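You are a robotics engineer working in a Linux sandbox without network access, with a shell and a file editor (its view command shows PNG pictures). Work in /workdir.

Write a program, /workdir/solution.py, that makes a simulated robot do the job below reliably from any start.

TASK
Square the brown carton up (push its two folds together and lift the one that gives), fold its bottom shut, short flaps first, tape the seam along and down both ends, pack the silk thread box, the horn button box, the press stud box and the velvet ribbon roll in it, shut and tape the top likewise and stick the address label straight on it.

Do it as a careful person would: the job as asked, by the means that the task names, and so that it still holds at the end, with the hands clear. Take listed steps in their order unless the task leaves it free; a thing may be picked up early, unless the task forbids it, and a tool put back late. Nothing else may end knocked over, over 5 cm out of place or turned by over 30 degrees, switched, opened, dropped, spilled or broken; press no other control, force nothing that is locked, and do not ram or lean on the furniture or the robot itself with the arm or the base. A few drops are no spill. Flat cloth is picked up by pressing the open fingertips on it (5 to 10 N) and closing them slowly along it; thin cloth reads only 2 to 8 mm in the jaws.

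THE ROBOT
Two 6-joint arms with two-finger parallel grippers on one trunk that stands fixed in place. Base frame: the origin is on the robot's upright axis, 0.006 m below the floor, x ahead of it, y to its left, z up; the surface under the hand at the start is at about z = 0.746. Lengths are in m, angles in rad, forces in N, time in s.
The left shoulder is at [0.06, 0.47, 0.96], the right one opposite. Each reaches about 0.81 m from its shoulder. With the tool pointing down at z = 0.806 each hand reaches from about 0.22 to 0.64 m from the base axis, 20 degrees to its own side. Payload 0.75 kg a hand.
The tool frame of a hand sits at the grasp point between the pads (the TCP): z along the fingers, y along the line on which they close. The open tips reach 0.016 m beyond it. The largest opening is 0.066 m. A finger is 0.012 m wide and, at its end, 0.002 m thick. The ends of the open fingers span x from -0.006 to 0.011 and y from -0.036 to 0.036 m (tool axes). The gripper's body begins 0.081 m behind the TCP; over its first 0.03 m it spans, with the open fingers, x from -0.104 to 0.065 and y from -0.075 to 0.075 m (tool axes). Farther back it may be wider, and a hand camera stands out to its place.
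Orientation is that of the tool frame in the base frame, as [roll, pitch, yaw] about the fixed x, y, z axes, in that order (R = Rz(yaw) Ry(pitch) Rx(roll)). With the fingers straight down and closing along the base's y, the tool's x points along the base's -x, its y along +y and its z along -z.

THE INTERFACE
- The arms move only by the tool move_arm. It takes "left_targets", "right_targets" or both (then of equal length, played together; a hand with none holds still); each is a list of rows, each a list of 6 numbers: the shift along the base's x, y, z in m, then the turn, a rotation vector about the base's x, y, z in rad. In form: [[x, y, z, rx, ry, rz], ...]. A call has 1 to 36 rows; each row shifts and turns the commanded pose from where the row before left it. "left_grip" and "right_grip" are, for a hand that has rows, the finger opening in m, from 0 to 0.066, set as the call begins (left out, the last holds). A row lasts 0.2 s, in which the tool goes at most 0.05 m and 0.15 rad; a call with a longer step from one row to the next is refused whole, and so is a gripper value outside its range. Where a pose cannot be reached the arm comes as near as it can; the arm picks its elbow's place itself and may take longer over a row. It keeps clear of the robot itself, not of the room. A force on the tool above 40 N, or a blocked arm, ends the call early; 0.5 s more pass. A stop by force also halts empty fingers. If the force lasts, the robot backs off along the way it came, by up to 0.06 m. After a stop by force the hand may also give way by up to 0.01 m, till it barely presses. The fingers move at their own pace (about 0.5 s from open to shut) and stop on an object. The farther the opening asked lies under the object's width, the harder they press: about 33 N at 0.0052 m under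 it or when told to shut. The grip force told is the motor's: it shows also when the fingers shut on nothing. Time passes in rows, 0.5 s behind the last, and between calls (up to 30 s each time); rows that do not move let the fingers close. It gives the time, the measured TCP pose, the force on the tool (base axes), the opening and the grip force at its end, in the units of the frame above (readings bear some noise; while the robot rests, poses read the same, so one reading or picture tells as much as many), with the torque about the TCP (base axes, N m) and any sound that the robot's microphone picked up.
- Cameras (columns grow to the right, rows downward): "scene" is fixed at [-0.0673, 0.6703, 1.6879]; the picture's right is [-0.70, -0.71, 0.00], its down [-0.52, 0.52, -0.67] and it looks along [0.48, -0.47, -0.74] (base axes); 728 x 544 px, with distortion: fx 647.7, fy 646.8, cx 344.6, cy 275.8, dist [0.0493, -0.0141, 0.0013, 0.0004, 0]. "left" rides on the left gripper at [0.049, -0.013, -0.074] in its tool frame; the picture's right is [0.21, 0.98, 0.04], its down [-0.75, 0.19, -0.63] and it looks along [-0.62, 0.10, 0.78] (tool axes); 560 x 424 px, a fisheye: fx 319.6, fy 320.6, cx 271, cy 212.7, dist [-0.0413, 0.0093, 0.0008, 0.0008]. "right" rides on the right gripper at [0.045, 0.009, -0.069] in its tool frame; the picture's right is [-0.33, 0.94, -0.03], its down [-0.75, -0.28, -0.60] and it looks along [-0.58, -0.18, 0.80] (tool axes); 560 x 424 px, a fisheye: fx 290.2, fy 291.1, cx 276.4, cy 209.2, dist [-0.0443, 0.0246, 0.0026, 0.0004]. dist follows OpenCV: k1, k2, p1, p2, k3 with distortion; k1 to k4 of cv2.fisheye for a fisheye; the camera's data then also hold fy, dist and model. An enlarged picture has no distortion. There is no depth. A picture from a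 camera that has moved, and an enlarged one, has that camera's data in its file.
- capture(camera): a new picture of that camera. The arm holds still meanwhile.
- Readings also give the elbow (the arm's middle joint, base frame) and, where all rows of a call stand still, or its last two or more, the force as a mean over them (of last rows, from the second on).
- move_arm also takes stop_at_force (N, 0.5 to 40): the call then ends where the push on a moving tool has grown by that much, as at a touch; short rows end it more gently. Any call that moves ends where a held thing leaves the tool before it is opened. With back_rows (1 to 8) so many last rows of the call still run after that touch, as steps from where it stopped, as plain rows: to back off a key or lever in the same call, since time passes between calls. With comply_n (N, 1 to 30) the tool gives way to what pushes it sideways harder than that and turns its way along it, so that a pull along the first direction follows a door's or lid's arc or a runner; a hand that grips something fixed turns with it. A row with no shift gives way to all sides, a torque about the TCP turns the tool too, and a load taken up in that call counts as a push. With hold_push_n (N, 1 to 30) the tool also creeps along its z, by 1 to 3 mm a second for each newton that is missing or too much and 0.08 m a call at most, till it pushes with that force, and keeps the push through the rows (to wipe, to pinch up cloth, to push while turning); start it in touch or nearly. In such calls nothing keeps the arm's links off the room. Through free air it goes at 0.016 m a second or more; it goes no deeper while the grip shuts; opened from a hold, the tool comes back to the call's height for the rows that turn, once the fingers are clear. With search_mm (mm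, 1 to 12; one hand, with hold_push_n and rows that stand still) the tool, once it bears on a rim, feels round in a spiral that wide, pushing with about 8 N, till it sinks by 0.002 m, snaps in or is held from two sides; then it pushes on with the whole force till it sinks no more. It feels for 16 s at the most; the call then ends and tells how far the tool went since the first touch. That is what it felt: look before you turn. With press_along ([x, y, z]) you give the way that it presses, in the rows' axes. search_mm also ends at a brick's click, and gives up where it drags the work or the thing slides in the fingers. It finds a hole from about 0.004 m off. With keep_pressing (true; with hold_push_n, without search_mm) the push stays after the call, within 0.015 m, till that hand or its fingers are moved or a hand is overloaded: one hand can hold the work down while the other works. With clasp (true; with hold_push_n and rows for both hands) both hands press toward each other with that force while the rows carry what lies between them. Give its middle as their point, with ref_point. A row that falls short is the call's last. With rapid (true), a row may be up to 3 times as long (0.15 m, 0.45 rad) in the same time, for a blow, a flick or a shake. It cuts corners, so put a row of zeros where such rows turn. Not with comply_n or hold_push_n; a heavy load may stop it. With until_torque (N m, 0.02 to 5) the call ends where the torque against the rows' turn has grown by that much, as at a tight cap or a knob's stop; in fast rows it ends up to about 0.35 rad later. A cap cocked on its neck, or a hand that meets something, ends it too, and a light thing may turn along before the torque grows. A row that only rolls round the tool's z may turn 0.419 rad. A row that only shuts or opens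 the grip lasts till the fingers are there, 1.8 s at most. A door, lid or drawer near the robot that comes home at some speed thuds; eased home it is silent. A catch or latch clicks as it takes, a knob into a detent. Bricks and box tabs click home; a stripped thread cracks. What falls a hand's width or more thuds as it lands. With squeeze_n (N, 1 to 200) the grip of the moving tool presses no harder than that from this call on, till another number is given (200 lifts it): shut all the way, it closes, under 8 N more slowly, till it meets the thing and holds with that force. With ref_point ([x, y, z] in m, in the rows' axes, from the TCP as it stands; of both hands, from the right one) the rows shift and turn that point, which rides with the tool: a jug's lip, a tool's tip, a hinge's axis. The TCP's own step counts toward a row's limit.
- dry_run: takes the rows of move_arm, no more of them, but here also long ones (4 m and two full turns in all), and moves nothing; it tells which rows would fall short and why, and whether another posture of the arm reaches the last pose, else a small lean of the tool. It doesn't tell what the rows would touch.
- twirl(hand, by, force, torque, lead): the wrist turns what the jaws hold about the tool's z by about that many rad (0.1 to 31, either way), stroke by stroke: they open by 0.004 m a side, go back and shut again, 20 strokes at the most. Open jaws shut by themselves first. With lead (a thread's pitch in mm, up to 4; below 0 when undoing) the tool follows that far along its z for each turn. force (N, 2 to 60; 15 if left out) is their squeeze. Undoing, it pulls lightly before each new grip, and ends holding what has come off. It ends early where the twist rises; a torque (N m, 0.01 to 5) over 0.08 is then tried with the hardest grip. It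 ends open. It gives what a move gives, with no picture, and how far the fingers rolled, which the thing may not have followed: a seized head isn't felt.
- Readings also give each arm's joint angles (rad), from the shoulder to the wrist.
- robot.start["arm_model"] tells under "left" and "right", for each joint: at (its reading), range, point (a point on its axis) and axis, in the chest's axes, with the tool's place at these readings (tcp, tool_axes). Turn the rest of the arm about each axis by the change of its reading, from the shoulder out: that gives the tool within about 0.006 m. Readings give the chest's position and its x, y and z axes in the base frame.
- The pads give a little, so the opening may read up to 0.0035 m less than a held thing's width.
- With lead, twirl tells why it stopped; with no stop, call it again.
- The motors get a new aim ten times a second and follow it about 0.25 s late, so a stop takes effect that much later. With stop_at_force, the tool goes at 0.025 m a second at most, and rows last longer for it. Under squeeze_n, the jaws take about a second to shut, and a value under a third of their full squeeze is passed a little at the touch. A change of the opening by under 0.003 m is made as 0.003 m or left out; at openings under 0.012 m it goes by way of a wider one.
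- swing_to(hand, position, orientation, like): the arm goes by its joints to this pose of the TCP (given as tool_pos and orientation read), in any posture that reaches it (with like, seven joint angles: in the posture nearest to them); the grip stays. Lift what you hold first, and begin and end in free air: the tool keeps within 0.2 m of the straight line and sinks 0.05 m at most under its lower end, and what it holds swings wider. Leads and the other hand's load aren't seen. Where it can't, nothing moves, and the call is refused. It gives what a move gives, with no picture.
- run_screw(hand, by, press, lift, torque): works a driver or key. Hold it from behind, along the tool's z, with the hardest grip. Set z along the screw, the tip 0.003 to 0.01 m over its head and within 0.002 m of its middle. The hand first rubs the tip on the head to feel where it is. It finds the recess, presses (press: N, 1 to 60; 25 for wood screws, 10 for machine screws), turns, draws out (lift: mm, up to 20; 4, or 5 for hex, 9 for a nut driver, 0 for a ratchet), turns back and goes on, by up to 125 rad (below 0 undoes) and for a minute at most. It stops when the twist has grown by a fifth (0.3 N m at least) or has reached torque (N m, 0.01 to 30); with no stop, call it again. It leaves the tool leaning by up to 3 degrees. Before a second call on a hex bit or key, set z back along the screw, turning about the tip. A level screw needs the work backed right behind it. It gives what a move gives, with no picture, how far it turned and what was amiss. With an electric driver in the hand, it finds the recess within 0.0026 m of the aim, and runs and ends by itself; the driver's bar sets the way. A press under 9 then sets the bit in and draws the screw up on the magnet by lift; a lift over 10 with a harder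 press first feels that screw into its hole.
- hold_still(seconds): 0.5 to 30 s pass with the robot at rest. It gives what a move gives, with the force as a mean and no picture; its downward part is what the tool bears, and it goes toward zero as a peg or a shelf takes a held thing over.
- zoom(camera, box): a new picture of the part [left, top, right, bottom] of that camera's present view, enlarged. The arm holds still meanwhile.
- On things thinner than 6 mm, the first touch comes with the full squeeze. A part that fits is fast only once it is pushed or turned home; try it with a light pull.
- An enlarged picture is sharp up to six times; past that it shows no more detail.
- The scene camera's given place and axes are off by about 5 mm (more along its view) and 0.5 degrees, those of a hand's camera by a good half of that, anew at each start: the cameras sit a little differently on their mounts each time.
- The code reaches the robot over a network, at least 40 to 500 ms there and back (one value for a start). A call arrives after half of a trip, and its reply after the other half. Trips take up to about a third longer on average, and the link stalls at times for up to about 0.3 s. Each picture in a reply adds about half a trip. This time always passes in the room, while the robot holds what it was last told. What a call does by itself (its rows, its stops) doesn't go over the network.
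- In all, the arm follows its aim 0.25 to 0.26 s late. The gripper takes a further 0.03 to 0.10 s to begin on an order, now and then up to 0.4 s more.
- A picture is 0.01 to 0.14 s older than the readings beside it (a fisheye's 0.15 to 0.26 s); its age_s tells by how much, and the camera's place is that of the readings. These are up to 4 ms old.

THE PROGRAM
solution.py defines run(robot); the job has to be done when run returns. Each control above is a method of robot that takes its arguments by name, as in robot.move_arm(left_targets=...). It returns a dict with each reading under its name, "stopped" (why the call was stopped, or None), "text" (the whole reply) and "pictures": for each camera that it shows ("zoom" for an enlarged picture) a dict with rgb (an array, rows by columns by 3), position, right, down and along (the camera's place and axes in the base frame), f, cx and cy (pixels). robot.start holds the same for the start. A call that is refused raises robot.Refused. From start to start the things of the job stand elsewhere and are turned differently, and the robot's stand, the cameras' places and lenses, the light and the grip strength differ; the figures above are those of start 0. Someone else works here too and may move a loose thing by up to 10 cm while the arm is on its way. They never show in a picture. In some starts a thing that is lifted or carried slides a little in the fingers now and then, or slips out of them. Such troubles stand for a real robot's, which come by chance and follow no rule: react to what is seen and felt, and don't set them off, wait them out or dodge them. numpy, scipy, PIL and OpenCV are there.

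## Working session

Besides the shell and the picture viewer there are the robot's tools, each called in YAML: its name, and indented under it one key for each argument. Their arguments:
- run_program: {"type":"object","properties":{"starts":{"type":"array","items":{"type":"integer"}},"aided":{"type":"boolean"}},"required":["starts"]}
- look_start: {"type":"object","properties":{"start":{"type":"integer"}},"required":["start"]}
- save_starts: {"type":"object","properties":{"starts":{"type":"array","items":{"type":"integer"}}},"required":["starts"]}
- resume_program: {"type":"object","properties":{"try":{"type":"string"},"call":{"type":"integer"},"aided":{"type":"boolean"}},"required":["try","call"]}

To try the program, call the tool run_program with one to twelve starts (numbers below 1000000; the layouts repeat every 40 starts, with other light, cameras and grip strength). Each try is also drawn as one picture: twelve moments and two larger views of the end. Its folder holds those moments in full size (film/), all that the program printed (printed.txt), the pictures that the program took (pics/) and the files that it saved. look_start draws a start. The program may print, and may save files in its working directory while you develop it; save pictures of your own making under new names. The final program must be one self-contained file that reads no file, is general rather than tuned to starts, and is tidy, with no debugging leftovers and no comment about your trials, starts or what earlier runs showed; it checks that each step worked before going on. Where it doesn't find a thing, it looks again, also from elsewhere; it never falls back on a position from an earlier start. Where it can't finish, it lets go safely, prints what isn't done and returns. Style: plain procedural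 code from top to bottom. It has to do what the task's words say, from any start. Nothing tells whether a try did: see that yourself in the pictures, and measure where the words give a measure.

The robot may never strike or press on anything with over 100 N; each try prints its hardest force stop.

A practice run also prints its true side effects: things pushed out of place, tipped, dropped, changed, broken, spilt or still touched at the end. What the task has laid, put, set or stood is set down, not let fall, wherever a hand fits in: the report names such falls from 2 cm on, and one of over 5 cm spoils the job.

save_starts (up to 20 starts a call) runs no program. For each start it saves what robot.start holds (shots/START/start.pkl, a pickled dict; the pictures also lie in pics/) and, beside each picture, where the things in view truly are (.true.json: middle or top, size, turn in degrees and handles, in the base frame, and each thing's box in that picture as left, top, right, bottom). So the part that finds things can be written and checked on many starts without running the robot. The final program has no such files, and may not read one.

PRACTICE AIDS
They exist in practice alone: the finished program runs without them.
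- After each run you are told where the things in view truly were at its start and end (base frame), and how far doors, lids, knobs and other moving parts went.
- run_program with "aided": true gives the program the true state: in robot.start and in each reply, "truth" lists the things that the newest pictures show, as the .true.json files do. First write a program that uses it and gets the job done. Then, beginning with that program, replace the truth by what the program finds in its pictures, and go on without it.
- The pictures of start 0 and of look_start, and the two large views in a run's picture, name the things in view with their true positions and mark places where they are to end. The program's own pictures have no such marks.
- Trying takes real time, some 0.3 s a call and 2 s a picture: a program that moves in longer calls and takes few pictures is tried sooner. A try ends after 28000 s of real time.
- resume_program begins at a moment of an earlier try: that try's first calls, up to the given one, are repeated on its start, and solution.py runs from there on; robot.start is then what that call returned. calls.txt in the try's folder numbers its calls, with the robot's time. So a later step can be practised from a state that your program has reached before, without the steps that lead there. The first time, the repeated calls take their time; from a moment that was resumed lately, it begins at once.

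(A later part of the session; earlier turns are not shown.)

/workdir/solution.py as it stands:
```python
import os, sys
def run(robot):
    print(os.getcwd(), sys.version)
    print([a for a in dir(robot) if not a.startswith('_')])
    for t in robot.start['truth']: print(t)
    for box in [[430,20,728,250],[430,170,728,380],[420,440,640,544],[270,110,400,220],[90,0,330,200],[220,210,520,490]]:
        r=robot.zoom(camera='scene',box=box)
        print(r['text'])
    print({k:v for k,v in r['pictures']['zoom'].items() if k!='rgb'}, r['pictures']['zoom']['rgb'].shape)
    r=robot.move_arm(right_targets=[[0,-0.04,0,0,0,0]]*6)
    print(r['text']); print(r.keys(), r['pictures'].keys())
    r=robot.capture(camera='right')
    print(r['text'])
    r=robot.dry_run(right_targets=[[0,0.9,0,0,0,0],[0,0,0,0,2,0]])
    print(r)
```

run_program:
  starts: [4]
  aided: true

```text
start 4: the program ran to its end; ended at 2 s after 9 calls; force stops 0; side effects: none; picture: runs/002_start4/film.png
truly, at the start (base frame, m): brown carton middle [0.495, -0.209, 0.759], turned -95.0 degrees; silk thread box middle [0.375, -0.003, 0.772], turned -9.0 degrees; brown carton inside top [0.45, -0.205, 0.836], turned -95.0 degrees; horn button box middle [0.398, 0.114, 0.771], turned -73.0 degrees; press stud box middle [0.547, 0.12, 0.769], turned 72.0 degrees; velvet ribbon roll middle [0.492, -0.016, 0.771], turned -97.0 degrees; address label middle [0.589, 0.009, 0.832], turned -95.0 degrees; brown carton left bottom flap middle [0.413, -0.172, 0.765], turned to 0.0 degrees (shut 90.0, open 0.0); brown carton front bottom flap middle [0.406, -0.201, 0.759], turned to 0.0 degrees (shut 90.0, open 0.0); label feeder middle [0.614, 0.007, 0.795], turned -95.0 degrees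; brown carton back bottom flap middle [0.393, -0.351, 0.768], turned to 0.0 degrees (shut 90.0, open 0.0); brown carton left wall middle [0.497, -0.179, 0.765], turned to 2.0 degrees (shut 90.0, open 0.0); black project board middle [0.483, -0.283, 0.751], turned -95.0 degrees; brown carton right bottom flap middle [0.395, -0.381, 0.762], turned to -0.0 degrees (shut 90.0, open 0.0); brown carton back wall middle [0.482, -0.358, 0.768], turned to 178.0 degrees (shut 90.0, open 0.0); brown carton right wall middle [0.479, -0.388, 0.762], turned to 2.0 degrees (shut 90.0, open 0.0)
truly, at the end (base frame, m): brown carton middle [0.495, -0.209, 0.759], turned -95.0 degrees; silk thread box middle [0.375, -0.003, 0.772], turned -9.0 degrees; brown carton inside top [0.45, -0.205, 0.836], turned -95.0 degrees; horn button box middle [0.398, 0.114, 0.771], turned -73.0 degrees; press stud box middle [0.547, 0.12, 0.769], turned 72.0 degrees; velvet ribbon roll middle [0.492, -0.016, 0.771], turned -97.0 degrees; address label middle [0.589, 0.009, 0.832], turned -95.0 degrees; brown carton right bottom flap middle [0.395, -0.381, 0.762], turned to -0.0 degrees (shut 90.0, open 0.0); brown carton left bottom flap middle [0.413, -0.172, 0.765], turned to 0.0 degrees (shut 90.0, open 0.0); brown carton back bottom flap middle [0.393, -0.351, 0.768], turned to 0.0 degrees (shut 90.0, open 0.0); label feeder middle [0.614, 0.007, 0.795], turned -95.0 degrees; red tape gun middle [0.465, -0.604, 0.786], turned 5.0 degrees; brown carton right wall middle [0.479, -0.388, 0.762], turned to 2.0 degrees (shut 90.0, open 0.0); brown carton back wall middle [0.482, -0.358, 0.768], turned to 178.0 degrees (shut 90.0, open 0.0); brown carton front bottom flap middle [0.406, -0.201,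 0.759], turned to 0.0 degrees (shut 90.0, open 0.0); brown carton left wall middle [0.497, -0.179, 0.765], turned to 2.0 degrees (shut 90.0, open 0.0)
truly, parts that move: brown carton left bottom flap turns from 90 (shut) to 0 (open) degrees: 0 at the start, 0 to 0 on the way, 0 at the end; brown carton front bottom flap turns from 90 (shut) to 0 (open) degrees: 0 at the start, 0 to 0 on the way, 0 at the end; brown carton back bottom flap turns from 90 (shut) to 0 (open) degrees: 0 at the start, 0 to 0 on the way, 0 at the end; brown carton left wall turns from 90 (shut) to 0 (open) degrees: 2 at the start, 2 to 2 on the way, 2 at the end; brown carton right bottom flap turns from 90 (shut) to 0 (open) degrees: -0 at the start, -0 to -0 on the way, -0 at the end; brown carton back wall turns from 90 (shut) to 0 (open) degrees: 178 at the start, 178 to 178 on the way, 178 at the end; brown carton right wall turns from 90 (shut) to 0 (open) degrees: 2 at the start, 2 to 2 on the way, 2 at the end
ton inside', 'top': [0.45, -0.205, 0.836], 'size': [0.198, 0.138], 'yaw': -95.0}, {'name': 'horn button box', 'centre': [0.398, 0.114, 0.771], 'size': [0.056, 0.045, 0.028], 'yaw': -73.0, 'tilt': 0, 'foot_top_z': [0.757, 0.785]}, {'name': 'press stud box', 'centre': [0.547, 0.12, 0.769], 'size': [0.065, 0.039, 0.024], 'yaw': 72.0, 'tilt': 0, 'foot_top_z': [0.757, 0.781]}, {'name': 'velvet ribbon roll', 'centre': [0.492, -0.016, 0.771], 'size': [0.048, 0.048, 0.028], 'yaw': -97.0, 'tilt': 0, 'foot_top_z': [0.757, 0.785]}, {'name': 'address label', 'centre': [0.589, 0.009, 0.832], 'size': [0.076, 0.114, 0.0], 'yaw': -95.0, 'tilt': 0, 'foot_top_z': [0.832, 0.833]}, {'name': 'brown carton right bottom flap', 'centre': [0.395, -0.381, 0.762], 'handles': [[0.367, -0.355, 0.761]],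 'moves': 'turns', 'axis': [0.09, 1.0, -0.03], 'pivot': [0.433, -0.384, 0.762], 'now': -0.0, 'shut_open': [90.0, 0.0]}, {'name': 'brown carton left bottom flap', 'centre': [0.413, -0.172, 0.765], 'handles': [[0.381, -0.193, 0.766]], 'moves': 'turns', 'axis': [-0.09, -1.0, 0.03], 'pivot': [0.451, -0.175, 0.765], 'now': 0.0, 'shut_open': [90.0, 0.0]}, {'name': 'brown carton back bottom flap', 'centre': [0.393, -0.351, 0.768], 'handles': [[0.361, -0.382, 0.768]], 'moves': 'turns', 'axis': [-0.09, -1.0, 0.0], 'pivot': [0.431, -0.354, 0.768], 'now': 0.0, 'shut_open': [90.0, 0.0]}, {'name': 'label feeder', 'centre': [0.614, 0.007, 0.795], 'size': [0.12, 0.118, 0.075], 'yaw': -95.0, 'tilt': 0, 'foot_top_z': [0.757, 0.832]}, {'name': 'red tape gun', 'centre': [0.465, -0.604, 0.786], 'size': [0.307, 0.125, 0.058], 'yaw': 5.0, 'tilt': 0, 'foot_top_z': [0.757, 0.815], 'handles': [[0.373, -0.629, 0.786]]}, {'name': 'brown carton right wall', 'centre': [0.479, -0.388, 0.762], 'moves': 'turns', 'axis': [-1.0, 0.09, 0.0], 'pivot': [0.486, -0.314, 0.761], 'now': 2.0, 'shut_open': [90.0, 0.0]}, {'name': 'brown carton back wall', 'centre': [0.482, -0.358, 0.768], 'moves': 'turns', 'axis': [-1.0, 0.09, 0.0], 'pivot': [0.473, -0.463, 0.766], 'now': 178.0, 'shut_open': [90.0, 0.0]}, {'name': 'brown carton front bottom flap', 'centre': [0.406, -0.201, 0.759], 'handles': [[0.379, -0.165, 0.759]], 'moves': 'turns', 'axis': [0.09, 1.0, 0.0], 'pivot': [0.444, -0.205, 0.759], 'now': 0.0, 'shut_open': [90.0, 0.0]}, {'name': 'brown carton left wall', 'centre': [0.497, -0.179, 0.765], 'moves': 'turns', 'axis': [-1.0, 0.09, 0.0], 'pivot': [0.491, -0.254, 0.766], 'now': 2.0, 'shut_open': [90.0, 0.0]}], 'pictures': {}}
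```

```bash
cd /workdir; ls -R runs/002_start4; cut -c1-700 runs/002_start4/printed.txt | grep -v "^{'name" | head -80; cat runs/002_start4/calls.txt
```

```text
runs/002_start4:
calls.txt
film
film.png
pics
printed.txt
solution.py

runs/002_start4/film:
00_0s.png
01_0s.png
02_0s.png
03_0s.png
04_0s.png
05_0s.png
06_2s.png
07_2s.png
08_2s.png
09_2s.png
10_2s.png
11_2s.png

runs/002_start4/pics:
000_left.json
000_left.png
000_right.json
000_right.png
000_scene.json
000_scene.png
001_zoom.json
001_zoom.png
002_zoom.json
002_zoom.png
003_zoom.json
003_zoom.png
004_zoom.json
004_zoom.png
005_zoom.json
005_zoom.png
006_zoom.json
006_zoom.png
008_right.json
008_right.png
/workdir/runs/002_start4 3.13.15 (main, Aug  5 2026, 12:25:43) [GCC 15.3.0]
['Refused', 'start']
2.38 times; it has an f, cx and cy of its own
2.47 times; it has an f, cx and cy of its own
3.34 times; it has an f, cx and cy of its own
4.96 times; it has an f, cx and cy of its own
2.73 times; it has an f, cx and cy of its own
1.95 times; it has an f, cx and cy of its own
{'position': array([ 0.232 , -0.7667,  1.4857]), 'right': array([ 0.8822, -0.4708,  0.    ]), 'down': array([-0.351 , -0.6577, -0.6665]), 'along': array([ 0.3138,  0.588 , -0.7455]), 'f': 1266.8, 'cx': 357.5, 'cy': 134.2, 'age_s': 0.094} (543, 728, 3)
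time: 2.2
left_tool_pos: [0.3469, 0.0719, 0.9669]
left_orientation: [3.13, -0.005, 3.14]
left_contact_force: [4.4, -5.6, 2.5]
left_wrist_torque: [0.13, 0.15, -0.03]
left_grip_width: 0.0659
left_grasp_force: 0.1
left_joint angles: [0.948, 0.494, 0.0, 1.175, -0.002, 1.487, 0.944]
left_elbow: [0.1739, 0.312, 1.1958]
right_tool_pos: [0.3587, -0.4613, 1.0664]
right_orientation: [3.138, -0.021, -3.138]
right_contact_force: [7.7, 0.0, 3.3]
right_wrist_torque: [-0.05, -0.09, -0.06]
right_grip_width: 0.0659
right_grasp_force: 0.1
right_joint angles: [0.026, -0.187, 0.0, 1.756, 0.003, 1.593, 0.021]
right_elbow: [0.063, -0.47, 1.2659]
right joints allow a turn about the tool's z of: [2.967, -2.967]
chest position: [-0.0, -0.0, 0.9602]
chest axes: [[1.0, 0.0, 0.0], [0.0, 1.0, 0.0], [0.0, 0.0, 1.0]]
dict_keys(['stopped', 'text', 'time', 'left_tool_pos', 'left_orientation', 'left_contact_force', 'left_wrist_torque', 'left_grip_width', 'left_grasp_force', 'left_joint angles', 'left_elbow', 'right_tool_pos', 'right_orientation', 'right_contact_force', 'right_wrist_torque', 'right_grip_width', 'right_grasp_force', 'right_joint angles', 'right_elbow', "right joints allow a turn about the tool's z of", 'chest position', 'chest axes', 'truth', 'pictures']) dict_keys([])
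taken
{'stopped': None, 'text': 'right hand would fall short: row 1, 2 (row 1: the arm is stretched; short by 0.48 m and 0.0 rad; no clear posture reaches the last pose from here)', 'right hand would fall short': 'row 1, 2 (row 1: the arm is stretched; short by 0.48 m and 0.0 rad; no clear posture reaches the last pose from here)', 'truth': [{'name': 'brown carton', 'centre': [0.495, -0.209, 0.759], 'size': [0.21, 0.101, 0.004], 'yaw': -95.0, 'tilt': 0, 'foot_top_z': [0.757, 0.761]}, {'name': 'silk thread box', 'centre': [0.375, -0.003, 0.772], 'size': [0.079, 0.042, 0.03], 'yaw': -9.0, 'tilt': 0, 'foot_top_z': [0.757, 0.787]}, {'name': 'brown carton inside', 'top': [0.45, -0.205, 0.836], 'size': 
1 0.1 s zoom
2 0.1 s zoom
3 0.2 s zoom
4 0.3 s zoom
5 0.3 s zoom
6 0.4 s zoom
7 2.2 s move_arm
8 2.2 s capture
9 2.3 s dry_run
```

View /workdir/runs/002_start4/film.png

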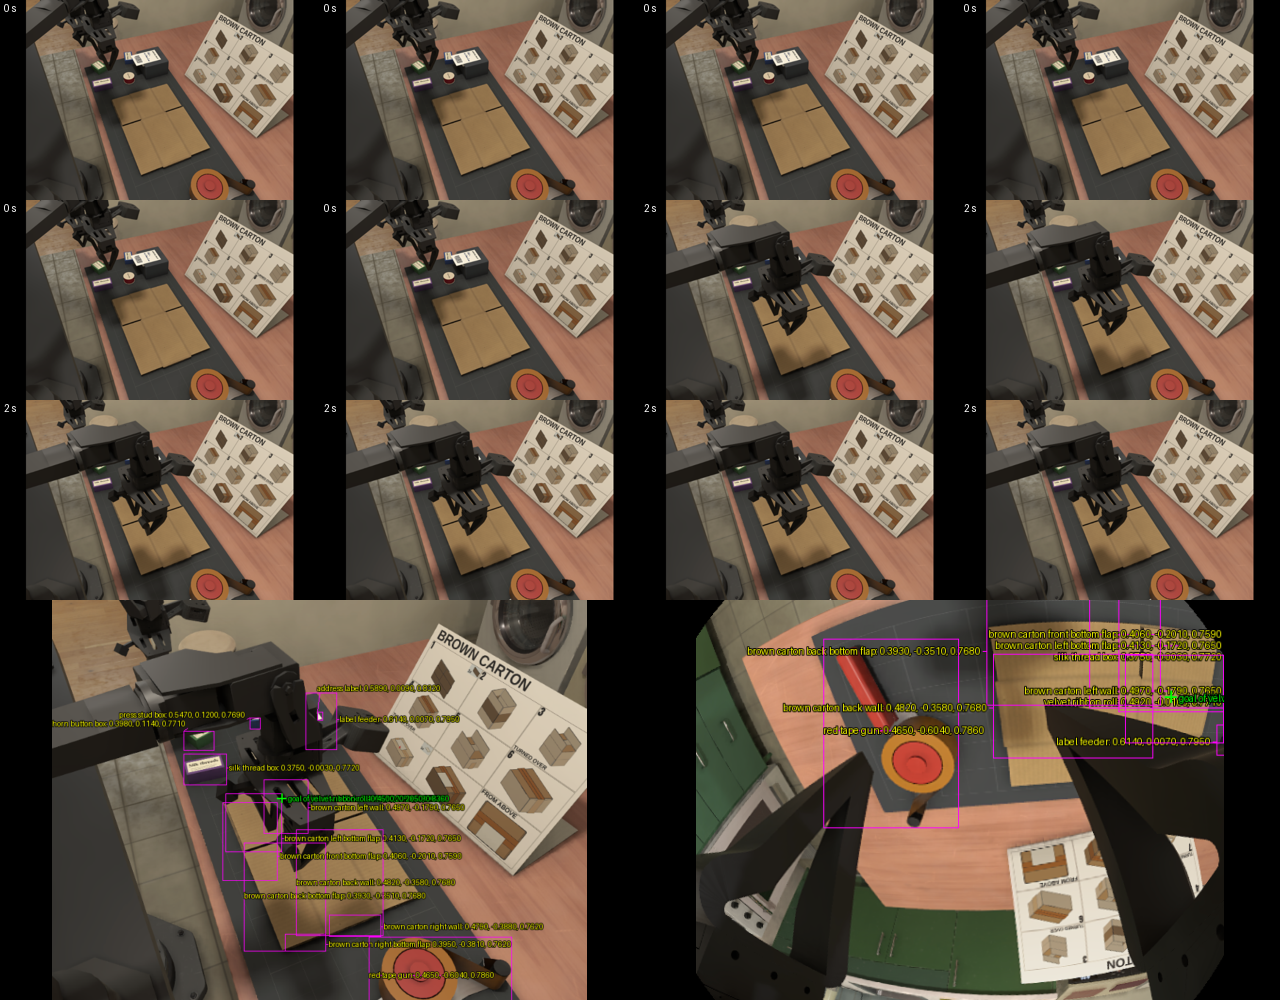

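```bash
cd /workdir; cat > mont.py <<'E'
import sys
from PIL import Image, ImageDraw
import os
def mont(files,out,cols=3,w=None):
    ims=[Image.open(f).convert('RGB') for f in files]
    if w: ims=[i.resize((w,int(i.height*w/i.width)),Image.LANCZOS) for i in ims]
    W=max(i.width for i in ims);H=max(i.height for i in ims)
    rows=(len(ims)+cols-1)//cols
    m=Image.new('RGB',(W*cols,H*rows))
    d=ImageDraw.Draw(m)
    for k,i in enumerate(ims):
        m.paste(i,((k%cols)*W,(k//cols)*H)); d.text(((k%cols)*W+3,(k//cols)*H+3),os.path.basename(files[k])[:-4],fill=(255,255,0))
    m.save(out)
if __name__=='__main__':
    mont(sys.argv[3:],'pics/m.png',int(sys.argv[1]),int(sys.argv[2]) or None)
E
python3 mont.py 3 0 runs/002_start4/pics/00[1-6]_zoom.png
```

```text
(no output)
```

View /workdir/pics/m.png

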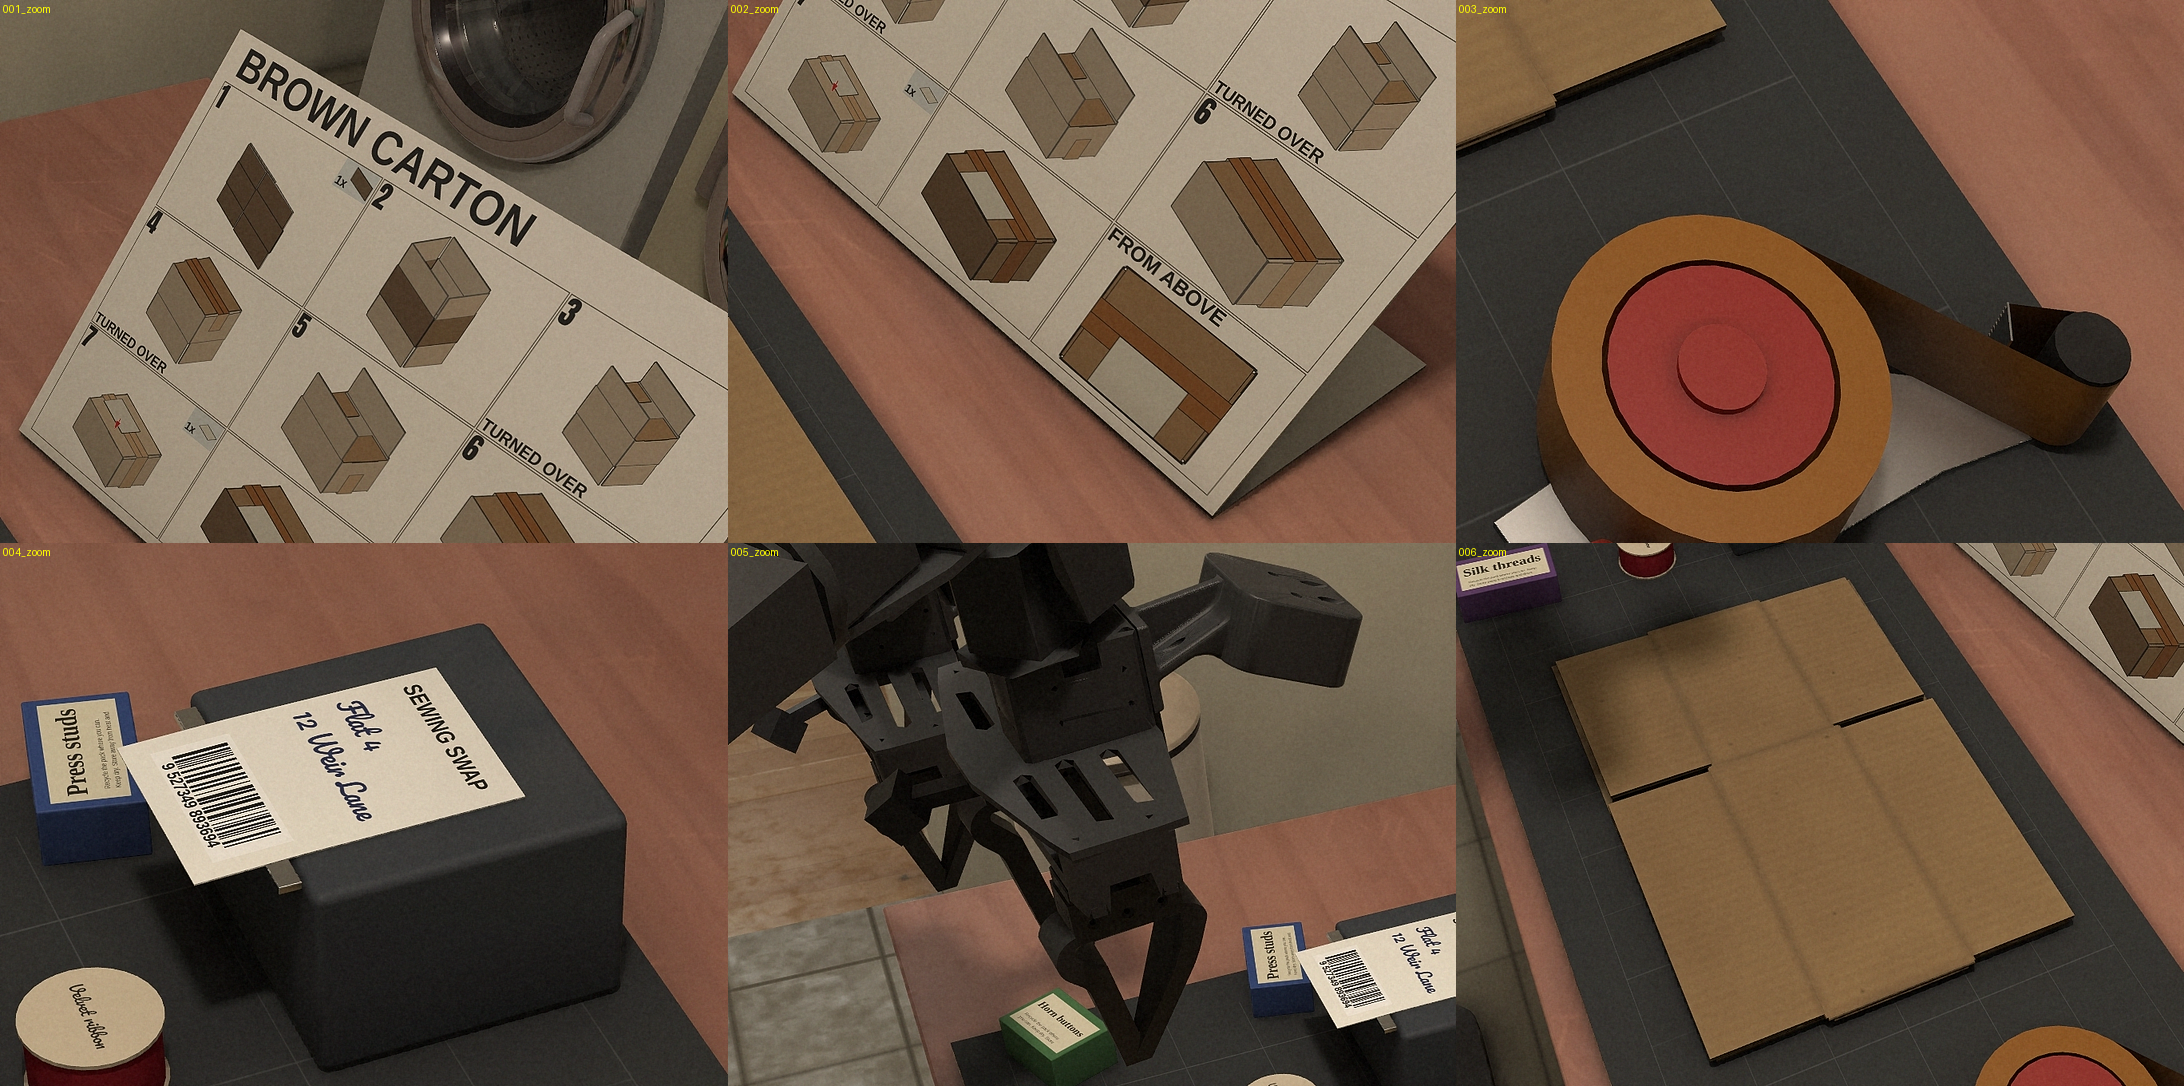

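```bash
mkdir -p /workdir/dev; cd /workdir; cat > dev/kin.py <<'E'
import numpy as np
from scipy.spatial.transform import Rotation as Rot

SHOULDER = {"left": np.array([0.06, 0.47, 0.96]), "right": np.array([0.06, -0.47, 0.96])}
UPPER, BEND, FORE, HAND = 0.30585, 0.19595, 0.3, 0.1997
LOW = np.array([-3.054, -1.815, 0.035, -3.054, -1.832, -3.054])
HIGH = np.array([3.054, 1.221, 3.106, 3.054, 2.199, 3.054])
X, Y, Z = np.eye(3)


def unit(v):
    v = np.asarray(v, float)
    return v / np.linalg.norm(v)


def rot(v):
    return Rot.from_rotvec(v).as_matrix()


def rotvec(m):
    return Rot.from_matrix(m).as_rotvec()


def fk(side, q):
    """Elbow, wrist, TCP and tool axes; q is in the right arm's signs."""
    a = rot(Z * q[0])
    elbow = SHOULDER[side] + a @ rot(Y * (q[1] + BEND)) @ Z * UPPER
    b = a @ rot(Y * (q[1] + q[2]))
    wrist = elbow + b @ Z * FORE
    m = b @ rot(Z * q[3]) @ rot(Y * q[4]) @ rot(Z * q[5])
    return elbow, wrist, wrist + m @ Z * HAND, m


def ik(side, p, m):
    w = p - m[:, 2] * HAND - SHOULDER[side]
    d = np.linalg.norm(w)
    c = (d * d - UPPER ** 2 - FORE ** 2) / (2 * UPPER * FORE)
    if abs(c) > 1:
        return []
    e = np.arccos(c)
    q0 = np.arctan2(w[1], w[0])
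    q1 = np.arccos(w[2] / d) - np.arctan2(FORE * np.sin(e), UPPER + FORE * c) - BEND
    q2 = e + BEND
    n = (rot(Z * q0) @ rot(Y * (q1 + q2))).T @ m
    out = []
    for s in (1, -1):
        q = np.array([q0, q1, q2, np.arctan2(s * n[1, 2], s * n[0, 2]), s * np.arccos(np.clip(n[2, 2], -1, 1)),
                      np.arctan2(s * n[2, 1], -s * n[2, 0])])
        if np.all(q >= LOW) and np.all(q <= HIGH):
            out.append(q)
    return out


def joints(reply, side):
    q = np.delete(np.array(reply[side + "_joint angles"], float), 2)
    return q * ([-1, 1, 1, -1, 1, -1] if side == "left" else 1)
E
python3 - <<'E'
import sys; sys.path.insert(0,'/workdir/dev')
from kin import *
import pickle
np.set_printoptions(precision=4,suppress=True,linewidth=200)
for s in range(20):
    d=pickle.load(open(f'/workdir/shots/{s}/start.pkl','rb'))
    o=[]
    for side in ['left','right']:
        q=joints(d,side); e,w,p,m=fk(side,q)
        M=Rot.from_euler('xyz',d[side+'_orientation']).as_matrix()
        o+=[np.array(d[side+'_tool_pos']).round(2), np.abs(p-d[side+'_tool_pos']).max().round(4), np.linalg.norm(rotvec(m.T@M)).round(3)]
    c=d['pictures']['scene']
    print(s,*o,c['position'].round(2),c['along'].round(2),c['f'],c['rgb'].shape[:2],[ (d['pictures'][k]['f'],d['pictures'][k].get('model')) for k in ('left','right')])
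E
```

```text
0 [0.37 0.66 0.96] 0.0003 0.001 [ 0.39 -0.32  1.07] 0.0003 0.001 [-0.07  0.67  1.69] [ 0.48 -0.47 -0.74] 647.7 (544, 728) [(319.6, 'fisheye'), (290.2, 'fisheye')]
1 [0.31 0.17 1.05] 0.0005 0.001 [ 0.34 -0.11  0.99] 0.0004 0.002 [ 0.2  -0.72  1.35] [ 0.3   0.75 -0.59] 615.3 (544, 728) [(306.1, 'fisheye'), (316.3, 'fisheye')]
2 [0.32 0.16 1.08] 0.0005 0.001 [ 0.34 -0.11  1.03] 0.0001 0.003 [ 0.1  -0.75  1.85] [ 0.22  0.58 -0.78] 725.3 (544, 728) [(311.9, 'fisheye'), (302.9, 'fisheye')]
3 [0.27 0.11 1.08] 0.0002 0.001 [ 0.32 -0.15  1.06] 0.0003 0.002 [0.33 0.66 1.41] [ 0.14 -0.8  -0.58] 626.0 (544, 728) [(306.3, 'fisheye'), (301.6, 'fisheye')]
4 [0.35 0.07 0.97] 0.0004 0.004 [ 0.35 -0.22  1.07] 0.0003 0.002 [ 0.23 -0.77  1.49] [ 0.31  0.59 -0.75] 651.0 (544, 728) [(307.7, 'fisheye'), (293.9, 'fisheye')]
5 [0.4  0.34 1.  ] 0.0002 0.003 [ 0.29 -0.04  1.04] 0.0005 0.003 [ 0.45 -0.6   1.48] [ 0.04  0.68 -0.73] 588.5 (544, 728) [(287.4, 'fisheye'), (298.5, 'fisheye')]
6 [0.31 0.17 1.07] 0.0002 0.002 [ 0.33 -0.13  1.04] 0.0005 0.003 [ 0.35 -0.68  1.45] [ 0.18  0.73 -0.66] 593.8 (544, 728) [(306.8, 'fisheye'), (297.0, 'fisheye')]
7 [0.32 0.15 1.02] 0.0003 0.001 [ 0.34 -0.11  1.  ] 0.0005 0.002 [ 0.1  -1.07  1.52] [ 0.34  0.78 -0.52] 762.3 (544, 728) [(310.2, 'fisheye'), (305.3, 'fisheye')]
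8 [0.34 0.1  1.02] 0.0004 0.002 [ 0.37 -0.19  1.  ] 0.0001 0.002 [ 0.38 -0.66  1.59] [ 0.12  0.56 -0.82] 657.9 (544, 728) [(291.5, 'fisheye'), (282.9, 'fisheye')]
9 [0.42 0.26 1.  ] 0.0007 0.001 [ 0.33 -0.12  1.04] 0.0004 0.002 [ 0.17 -0.58  1.51] [ 0.28  0.62 -0.73] 532.8 (544, 728) [(270.1, 'fisheye'), (295.3, 'fisheye')]
10 [0.31 0.17 1.05] 0.0002 0.002 [ 0.33 -0.13  1.04] 0.0002 0.002 [ 0.26 -0.74  1.38] [ 0.24  0.73 -0.64] 623.1 (544, 728) [(311.7, 'fisheye'), (279.0, 'fisheye')]
11 [0.38 0.64 0.97] 0.0004 0.002 [ 0.4  -0.29  1.04] 0.0004 0.002 [-0.2   0.66  2.11] [ 0.45 -0.38 -0.81] 762.3 (544, 728) [(306.4, 'fisheye'), (296.7, 'fisheye')]
12 [0.27 0.11 1.08] 0.0004 0.001 [ 0.27 -0.1   1.06] 0.0004 0.003 [0.28 0.9  1.68] [ 0.09 -0.75 -0.66] 747.2 (544, 728) [(295.6, 'fisheye'), (306.6, 'fisheye')]
13 [0.35 0.01 0.97] 0.0006 0.003 [ 0.37 -0.41  1.02] 0.0006 0.003 [0.56 0.42 1.47] [-0.17 -0.72 -0.67] 669.9 (544, 728) [(287.3, 'fisheye'), (308.2, 'fisheye')]
14 [0.39 0.63 0.94] 0.0002 0.002 [ 0.4  -0.4   1.05] 0.0004 0.002 [ 0.1  -0.46  1.76] [ 0.33  0.28 -0.9 ] 623.4 (544, 728) [(302.0, 'fisheye'), (285.0, 'fisheye')]
15 [0.37 0.2  1.01] 0.0006 0.003 [ 0.33 -0.13  1.04] 0.0007 0.003 [0.51 0.71 1.43] [-0.08 -0.77 -0.63] 660.8 (544, 728) [(294.9, 'fisheye'), (315.4, 'fisheye')]
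16 [0.32 0.15 1.03] 0.0005 0.001 [ 0.26 -0.12  1.08] 0.0002 0.003 [0.4  0.7  1.33] [ 0.01 -0.82 -0.57] 633.2 (544, 728) [(288.4, 'fisheye'), (282.0, 'fisheye')]
17 [0.43 0.3  1.01] 0.0002 0.001 [ 0.28 -0.06  1.05] 0.0004 0.003 [-0.02  0.37  1.57] [ 0.49 -0.39 -0.78] 591.4 (544, 728) [(317.1, 'fisheye'), (284.8, 'fisheye')]
18 [0.27 0.11 1.08] 0.0004 0.002 [ 0.38 -0.18  1.  ] 0.0003 0.001 [0.12 0.84 1.65] [ 0.24 -0.74 -0.63] 762.3 (544, 728) [(298.1, 'fisheye'), (278.8, 'fisheye')]
19 [0.39 0.23 1.03] 0.0003 0.002 [ 0.28 -0.07  1.05] 0.0002 0.001 [ 0.28 -0.65  1.38] [ 0.15  0.72 -0.67] 606.1 (544, 728) [(303.6, 'fisheye'), (308.5, 'fisheye')]
```

```bash
cd /workdir; python3 - <<'E'
import json, numpy as np
np.set_printoptions(precision=3,suppress=True,linewidth=250)
for s in range(20):
    seen={}
    for c in ['scene','right','left']:
        t=json.load(open(f'shots/{s}/pics/000_{c}.true.json'))
        for x in t['things']: seen[x['name']]=x
    b=seen['black project board']; a=np.radians(b['yaw']+90); R=np.array([[np.cos(a),np.sin(a)],[-np.sin(a),np.cos(a)]])
    o=f"{s:2d} board {b['centre']} {b['yaw']+90:4.0f} |"
    for n,k in [('brown carton left wall','C'),('red tape gun','G'),('address label','L'),('silk thread box','S'),('horn button box','H'),('press stud box','P'),('velvet ribbon roll','V')]:
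        if n in seen:
            x=seen[n]; p=R@(np.array(x['centre'][:2])-b['centre'][:2])
            yaw=x['yaw'] if 'yaw' in x else np.degrees(np.arctan2(-x['axis'][1],-x['axis'][0]))
            o+=f" {k} {p[0]*1000:4.0f} {p[1]*1000:4.0f} {yaw-b['yaw']-90:4.0f}|"
        else: o+=f" {k} ..............|"
    print(o, [n for n in seen if not n.startswith('brown') and n not in ('red tape gun','address label','silk thread box','horn button box','press stud box','velvet ribbon roll','black project board','label feeder')])
E
python3 mont.py 5 430 shots/{6,7,8,9,10,11,12,13,14,15,16,17,18,19}/pics/000_scene.png
```

```text
 0 board [0.469, -0.283, 0.752]    0 | C   80  127    3| G    7 -321   10| L   82  299  -90| S -114  119   58| H -140  365  -88| P   58  426  -30| V  -61  265   62| []
 1 board [0.419, -0.157, 0.739]  -11 | C    6  105   -1| G ..............| L   81  299  -90| S -115  264  -82| H -132  365   92| P  -24  366   -8| V  -23  222 -167| []
 2 board [0.42, -0.164, 0.751]    0 | C    4  105    1| G ..............| L   78  300  -90| S -132  264   90| H  -74  413  147| P   60  421 -102| V  -43  243  155| []
 3 board [0.522, -0.234, 0.752]    2 | C    6  105    0| G ..............| L   80  300  -90| S -126  254 -147| H -118  361   67| P  -28  368 -162| V  -28  271 -162| []
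 4 board [0.483, -0.283, 0.751]   -5 | C    5  105   -0| G ..............| L   80  300  -90| S -132  270   -4| H -119  388  -68| P   29  407   77| V  -14  267  -92| []
 5 board [0.483, -0.093, 0.739]   12 | C    5  105    0| G ..............| L   81  300  -90| S -148  291  103| H -118  410  -54| P  -31  394  -50| V  -43  290 -143| []
 6 board [0.469, -0.148, 0.755]  -12 | C    6  106   -1| G ..............| L   82  300  -90| S -123  252 -103| H -127  411  -98| P  -36  326 -124| V  -36  239   43| []
 7 board [0.45, -0.178, 0.747]   -6 | C    4  105    0| G ..............| L   78  301  -90| S -143  315 -158| H -112  421   98| P   52  417 -145| V  -52  308   29| []
 8 board [0.485, -0.198, 0.753]    7 | C    1  108    7| G ..............| L   79  301  -90| S -130  239   92| H -109  367   81| P  -18  355   54| V  -27  225   22| []
 9 board [0.441, -0.153, 0.737]   -3 | C    4  105    0| G ..............| L   78  301  -90| S -114  294 -142| H  -86  394   90| P  103  418  164| V  -29  280   53| []
10 board [0.464, -0.194, 0.737]   -1 | C    4  105    0| G ..............| L   79  300  -90| S -152  241  108| H -117  383   13| P   60  419 -129| V  -39  275   92| []
11 board [0.482, -0.305, 0.746]   -3 | C    3  105    1| G ..............| L   77  300  -90| S  -94  230   98| H -133  330 -130| P   10  421 -152| V  -61  317   28| []
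12 board [0.403, -0.207, 0.755]  -10 | C    5  105    0| G ..............| L   80  300  -90| S -130  262   50| H  -87  426  188| P  -37  330  -99| V  -51  247  125| []
13 board [0.39, -0.405, 0.753]  -15 | C    6  104   -1| G ..............| L   84  299  -90| S -135  306 -104| H -127  415    0| P  -45  378  -67| V  -61  248  -23| []
14 board [0.479, -0.331, 0.742]   -5 | C    6  105   -0| G    7 -321   10| L   82  299  -90| S -160  241   97| H -136  405  154| P  -19  381  107| V  -37  286   85| []
15 board [0.482, -0.172, 0.743]  -13 | C    4  106    0| G ..............| L   78  301  -90| S -138  278  142| H -133  389   28| P   -9  382  180| V  -45  249  181| []
16 board [0.479, -0.136, 0.736]    2 | C    6  105   -0| G ..............| L   81  299  -90| S -129  266   90| H  -58  372  -69| P -151  156   74| V  -38  226  -93| []
17 board [0.504, -0.105, 0.75]   14 | C    5  105    0| G ..............| L   79  301  -90| S -106  232  161| H -142  403  101| P   48  402 -164| V  -19  268 -105| []
18 board [0.456, -0.226, 0.746]    1 | C    2  108   -1| G ..............| L   79  301  -90| S -130  265   90| H -139  375  -81| P  -45  381 -103| V  -22  274   73| []
19 board [0.458, -0.123, 0.739]   13 | C    6  104   -0| G ..............| L   81  299  -90| S -134  297  105| H -116  404  104| P  -38  396   34| V  -42  217  -27| []
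```

View /workdir/pics/m.png

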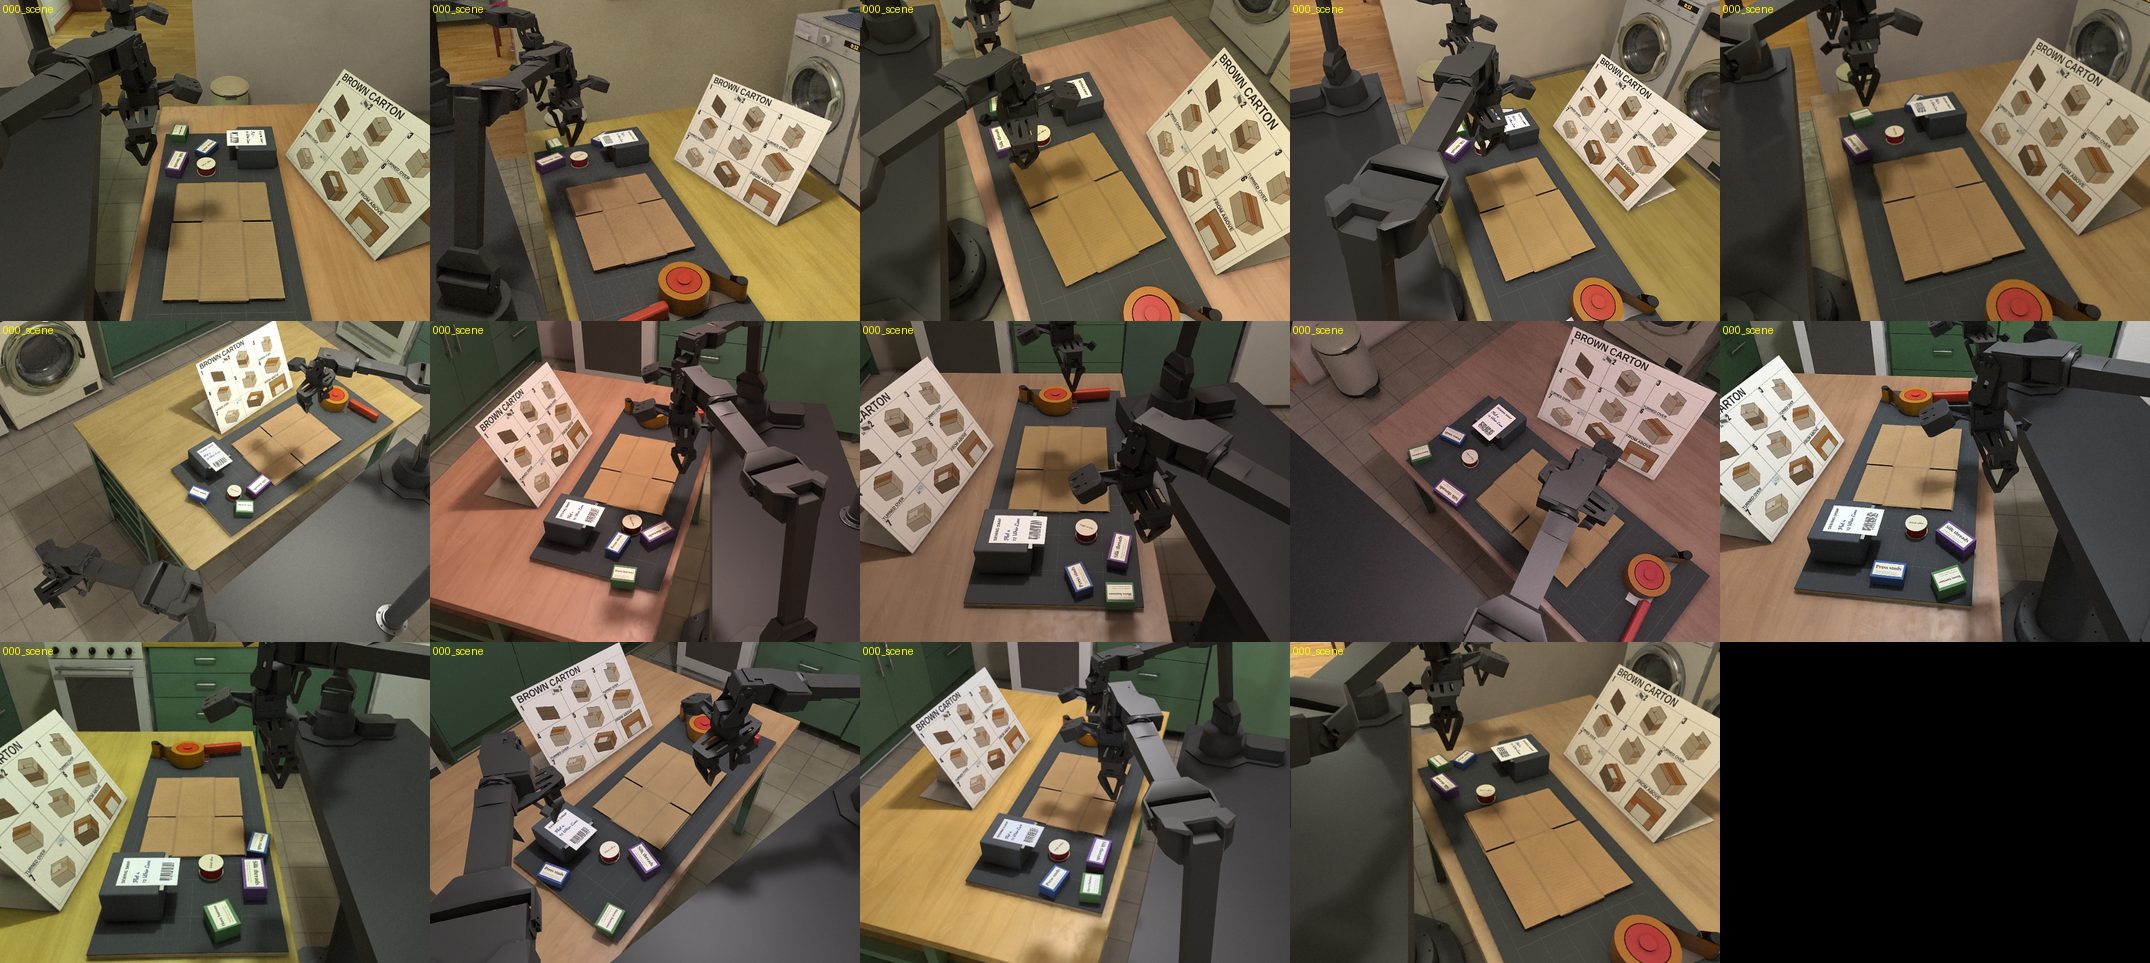

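```bash
cd /workdir; cat > dev/x0.py <<'E'
import cv2
np.set_printoptions(precision=4,suppress=True,linewidth=200)
S={}
DOWN=np.diag([-1.,1,-1])
def begin(robot):
    S['robot']=robot; S['r']=robot.start
    for s in SHOULDER: S[s]=pose(s)
def pose(s):
    return np.array(S['r'][s+'_tool_pos']), Rot.from_euler('xyz',S['r'][s+'_orientation']).as_matrix()
def frame(z,x):
    z=unit(z); x=unit(x-np.dot(x,z)*z); return np.column_stack([x,np.cross(z,x),z])
def go(s,p,m=None,step=0.03,**k):
    p0,m0=S[s]; p=np.array(p,float); m=m0 if m is None else m
    rv=rotvec(m@m0.T); n=max(1,int(np.ceil(max(np.linalg.norm(p-p0)/step,np.linalg.norm(rv)/0.14))))
    r=S['robot'].move_arm(**{s+'_targets':[list(np.r_[p-p0,rv]/n)]*n},**k)
    S['r']=r; S[s]=(p,m)
    a,b=pose(s)
    print(s,r['time'],'cmd',p,'err',(a-p)*1000,np.degrees(rotvec(b@m.T)).round(1),'F',r[s+'_contact_force'],r['stopped'],r[s+'_grip_width'])
    return r
E
cat > dev/t.py <<'E'
def run(robot):
    begin(robot)
    s='right'
    go('left',[0.3,0.45,1.05])
    for i in range(3): go(s,S[s][0])
    for i in range(5): go(s,S[s][0]+[0.002,0,0])
    for i in range(5): go(s,S[s][0]+[0,0,0.002])
    for i in range(5): go(s,S[s][0]-[0,0,0.002])
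    for i in range(5): go(s,S[s][0]-[0,0.002,0])
    go(s,[0.3,-0.2,1.05])
    robot.capture(camera='scene')
    robot.zoom(camera='scene',box=[500,370,728,544])
    robot.zoom(camera='scene',box=[600,370,700,445])
    go(s,[0.45,-0.64,0.92])
    robot.capture(camera='right')
    go(s,[0.56,-0.62,0.87])
    robot.capture(camera='right')
    go(s,[0.56,-0.52,0.83],rot(-Z*np.pi/2)@DOWN)
    robot.capture(camera='right')
    go(s,[0.46,-0.45,0.83])
    robot.capture(camera='right')
    go(s,[0.46,-0.45,0.93])
    go(s,[0.46,-0.65,0.93],DOWN)
    go(s,[0.5,-0.76,0.90],rot(Z*np.pi/2)@DOWN)
    go(s,[0.5,-0.78,0.83])
    robot.capture(camera='right')
    go(s,[0.5,-0.76,0.95])
    go(s,[0.45,-0.45,0.95],DOWN)
    robot.capture(camera='scene')
E
cat dev/kin.py dev/x0.py dev/t.py > solution.py
```

```text
(no output)
```

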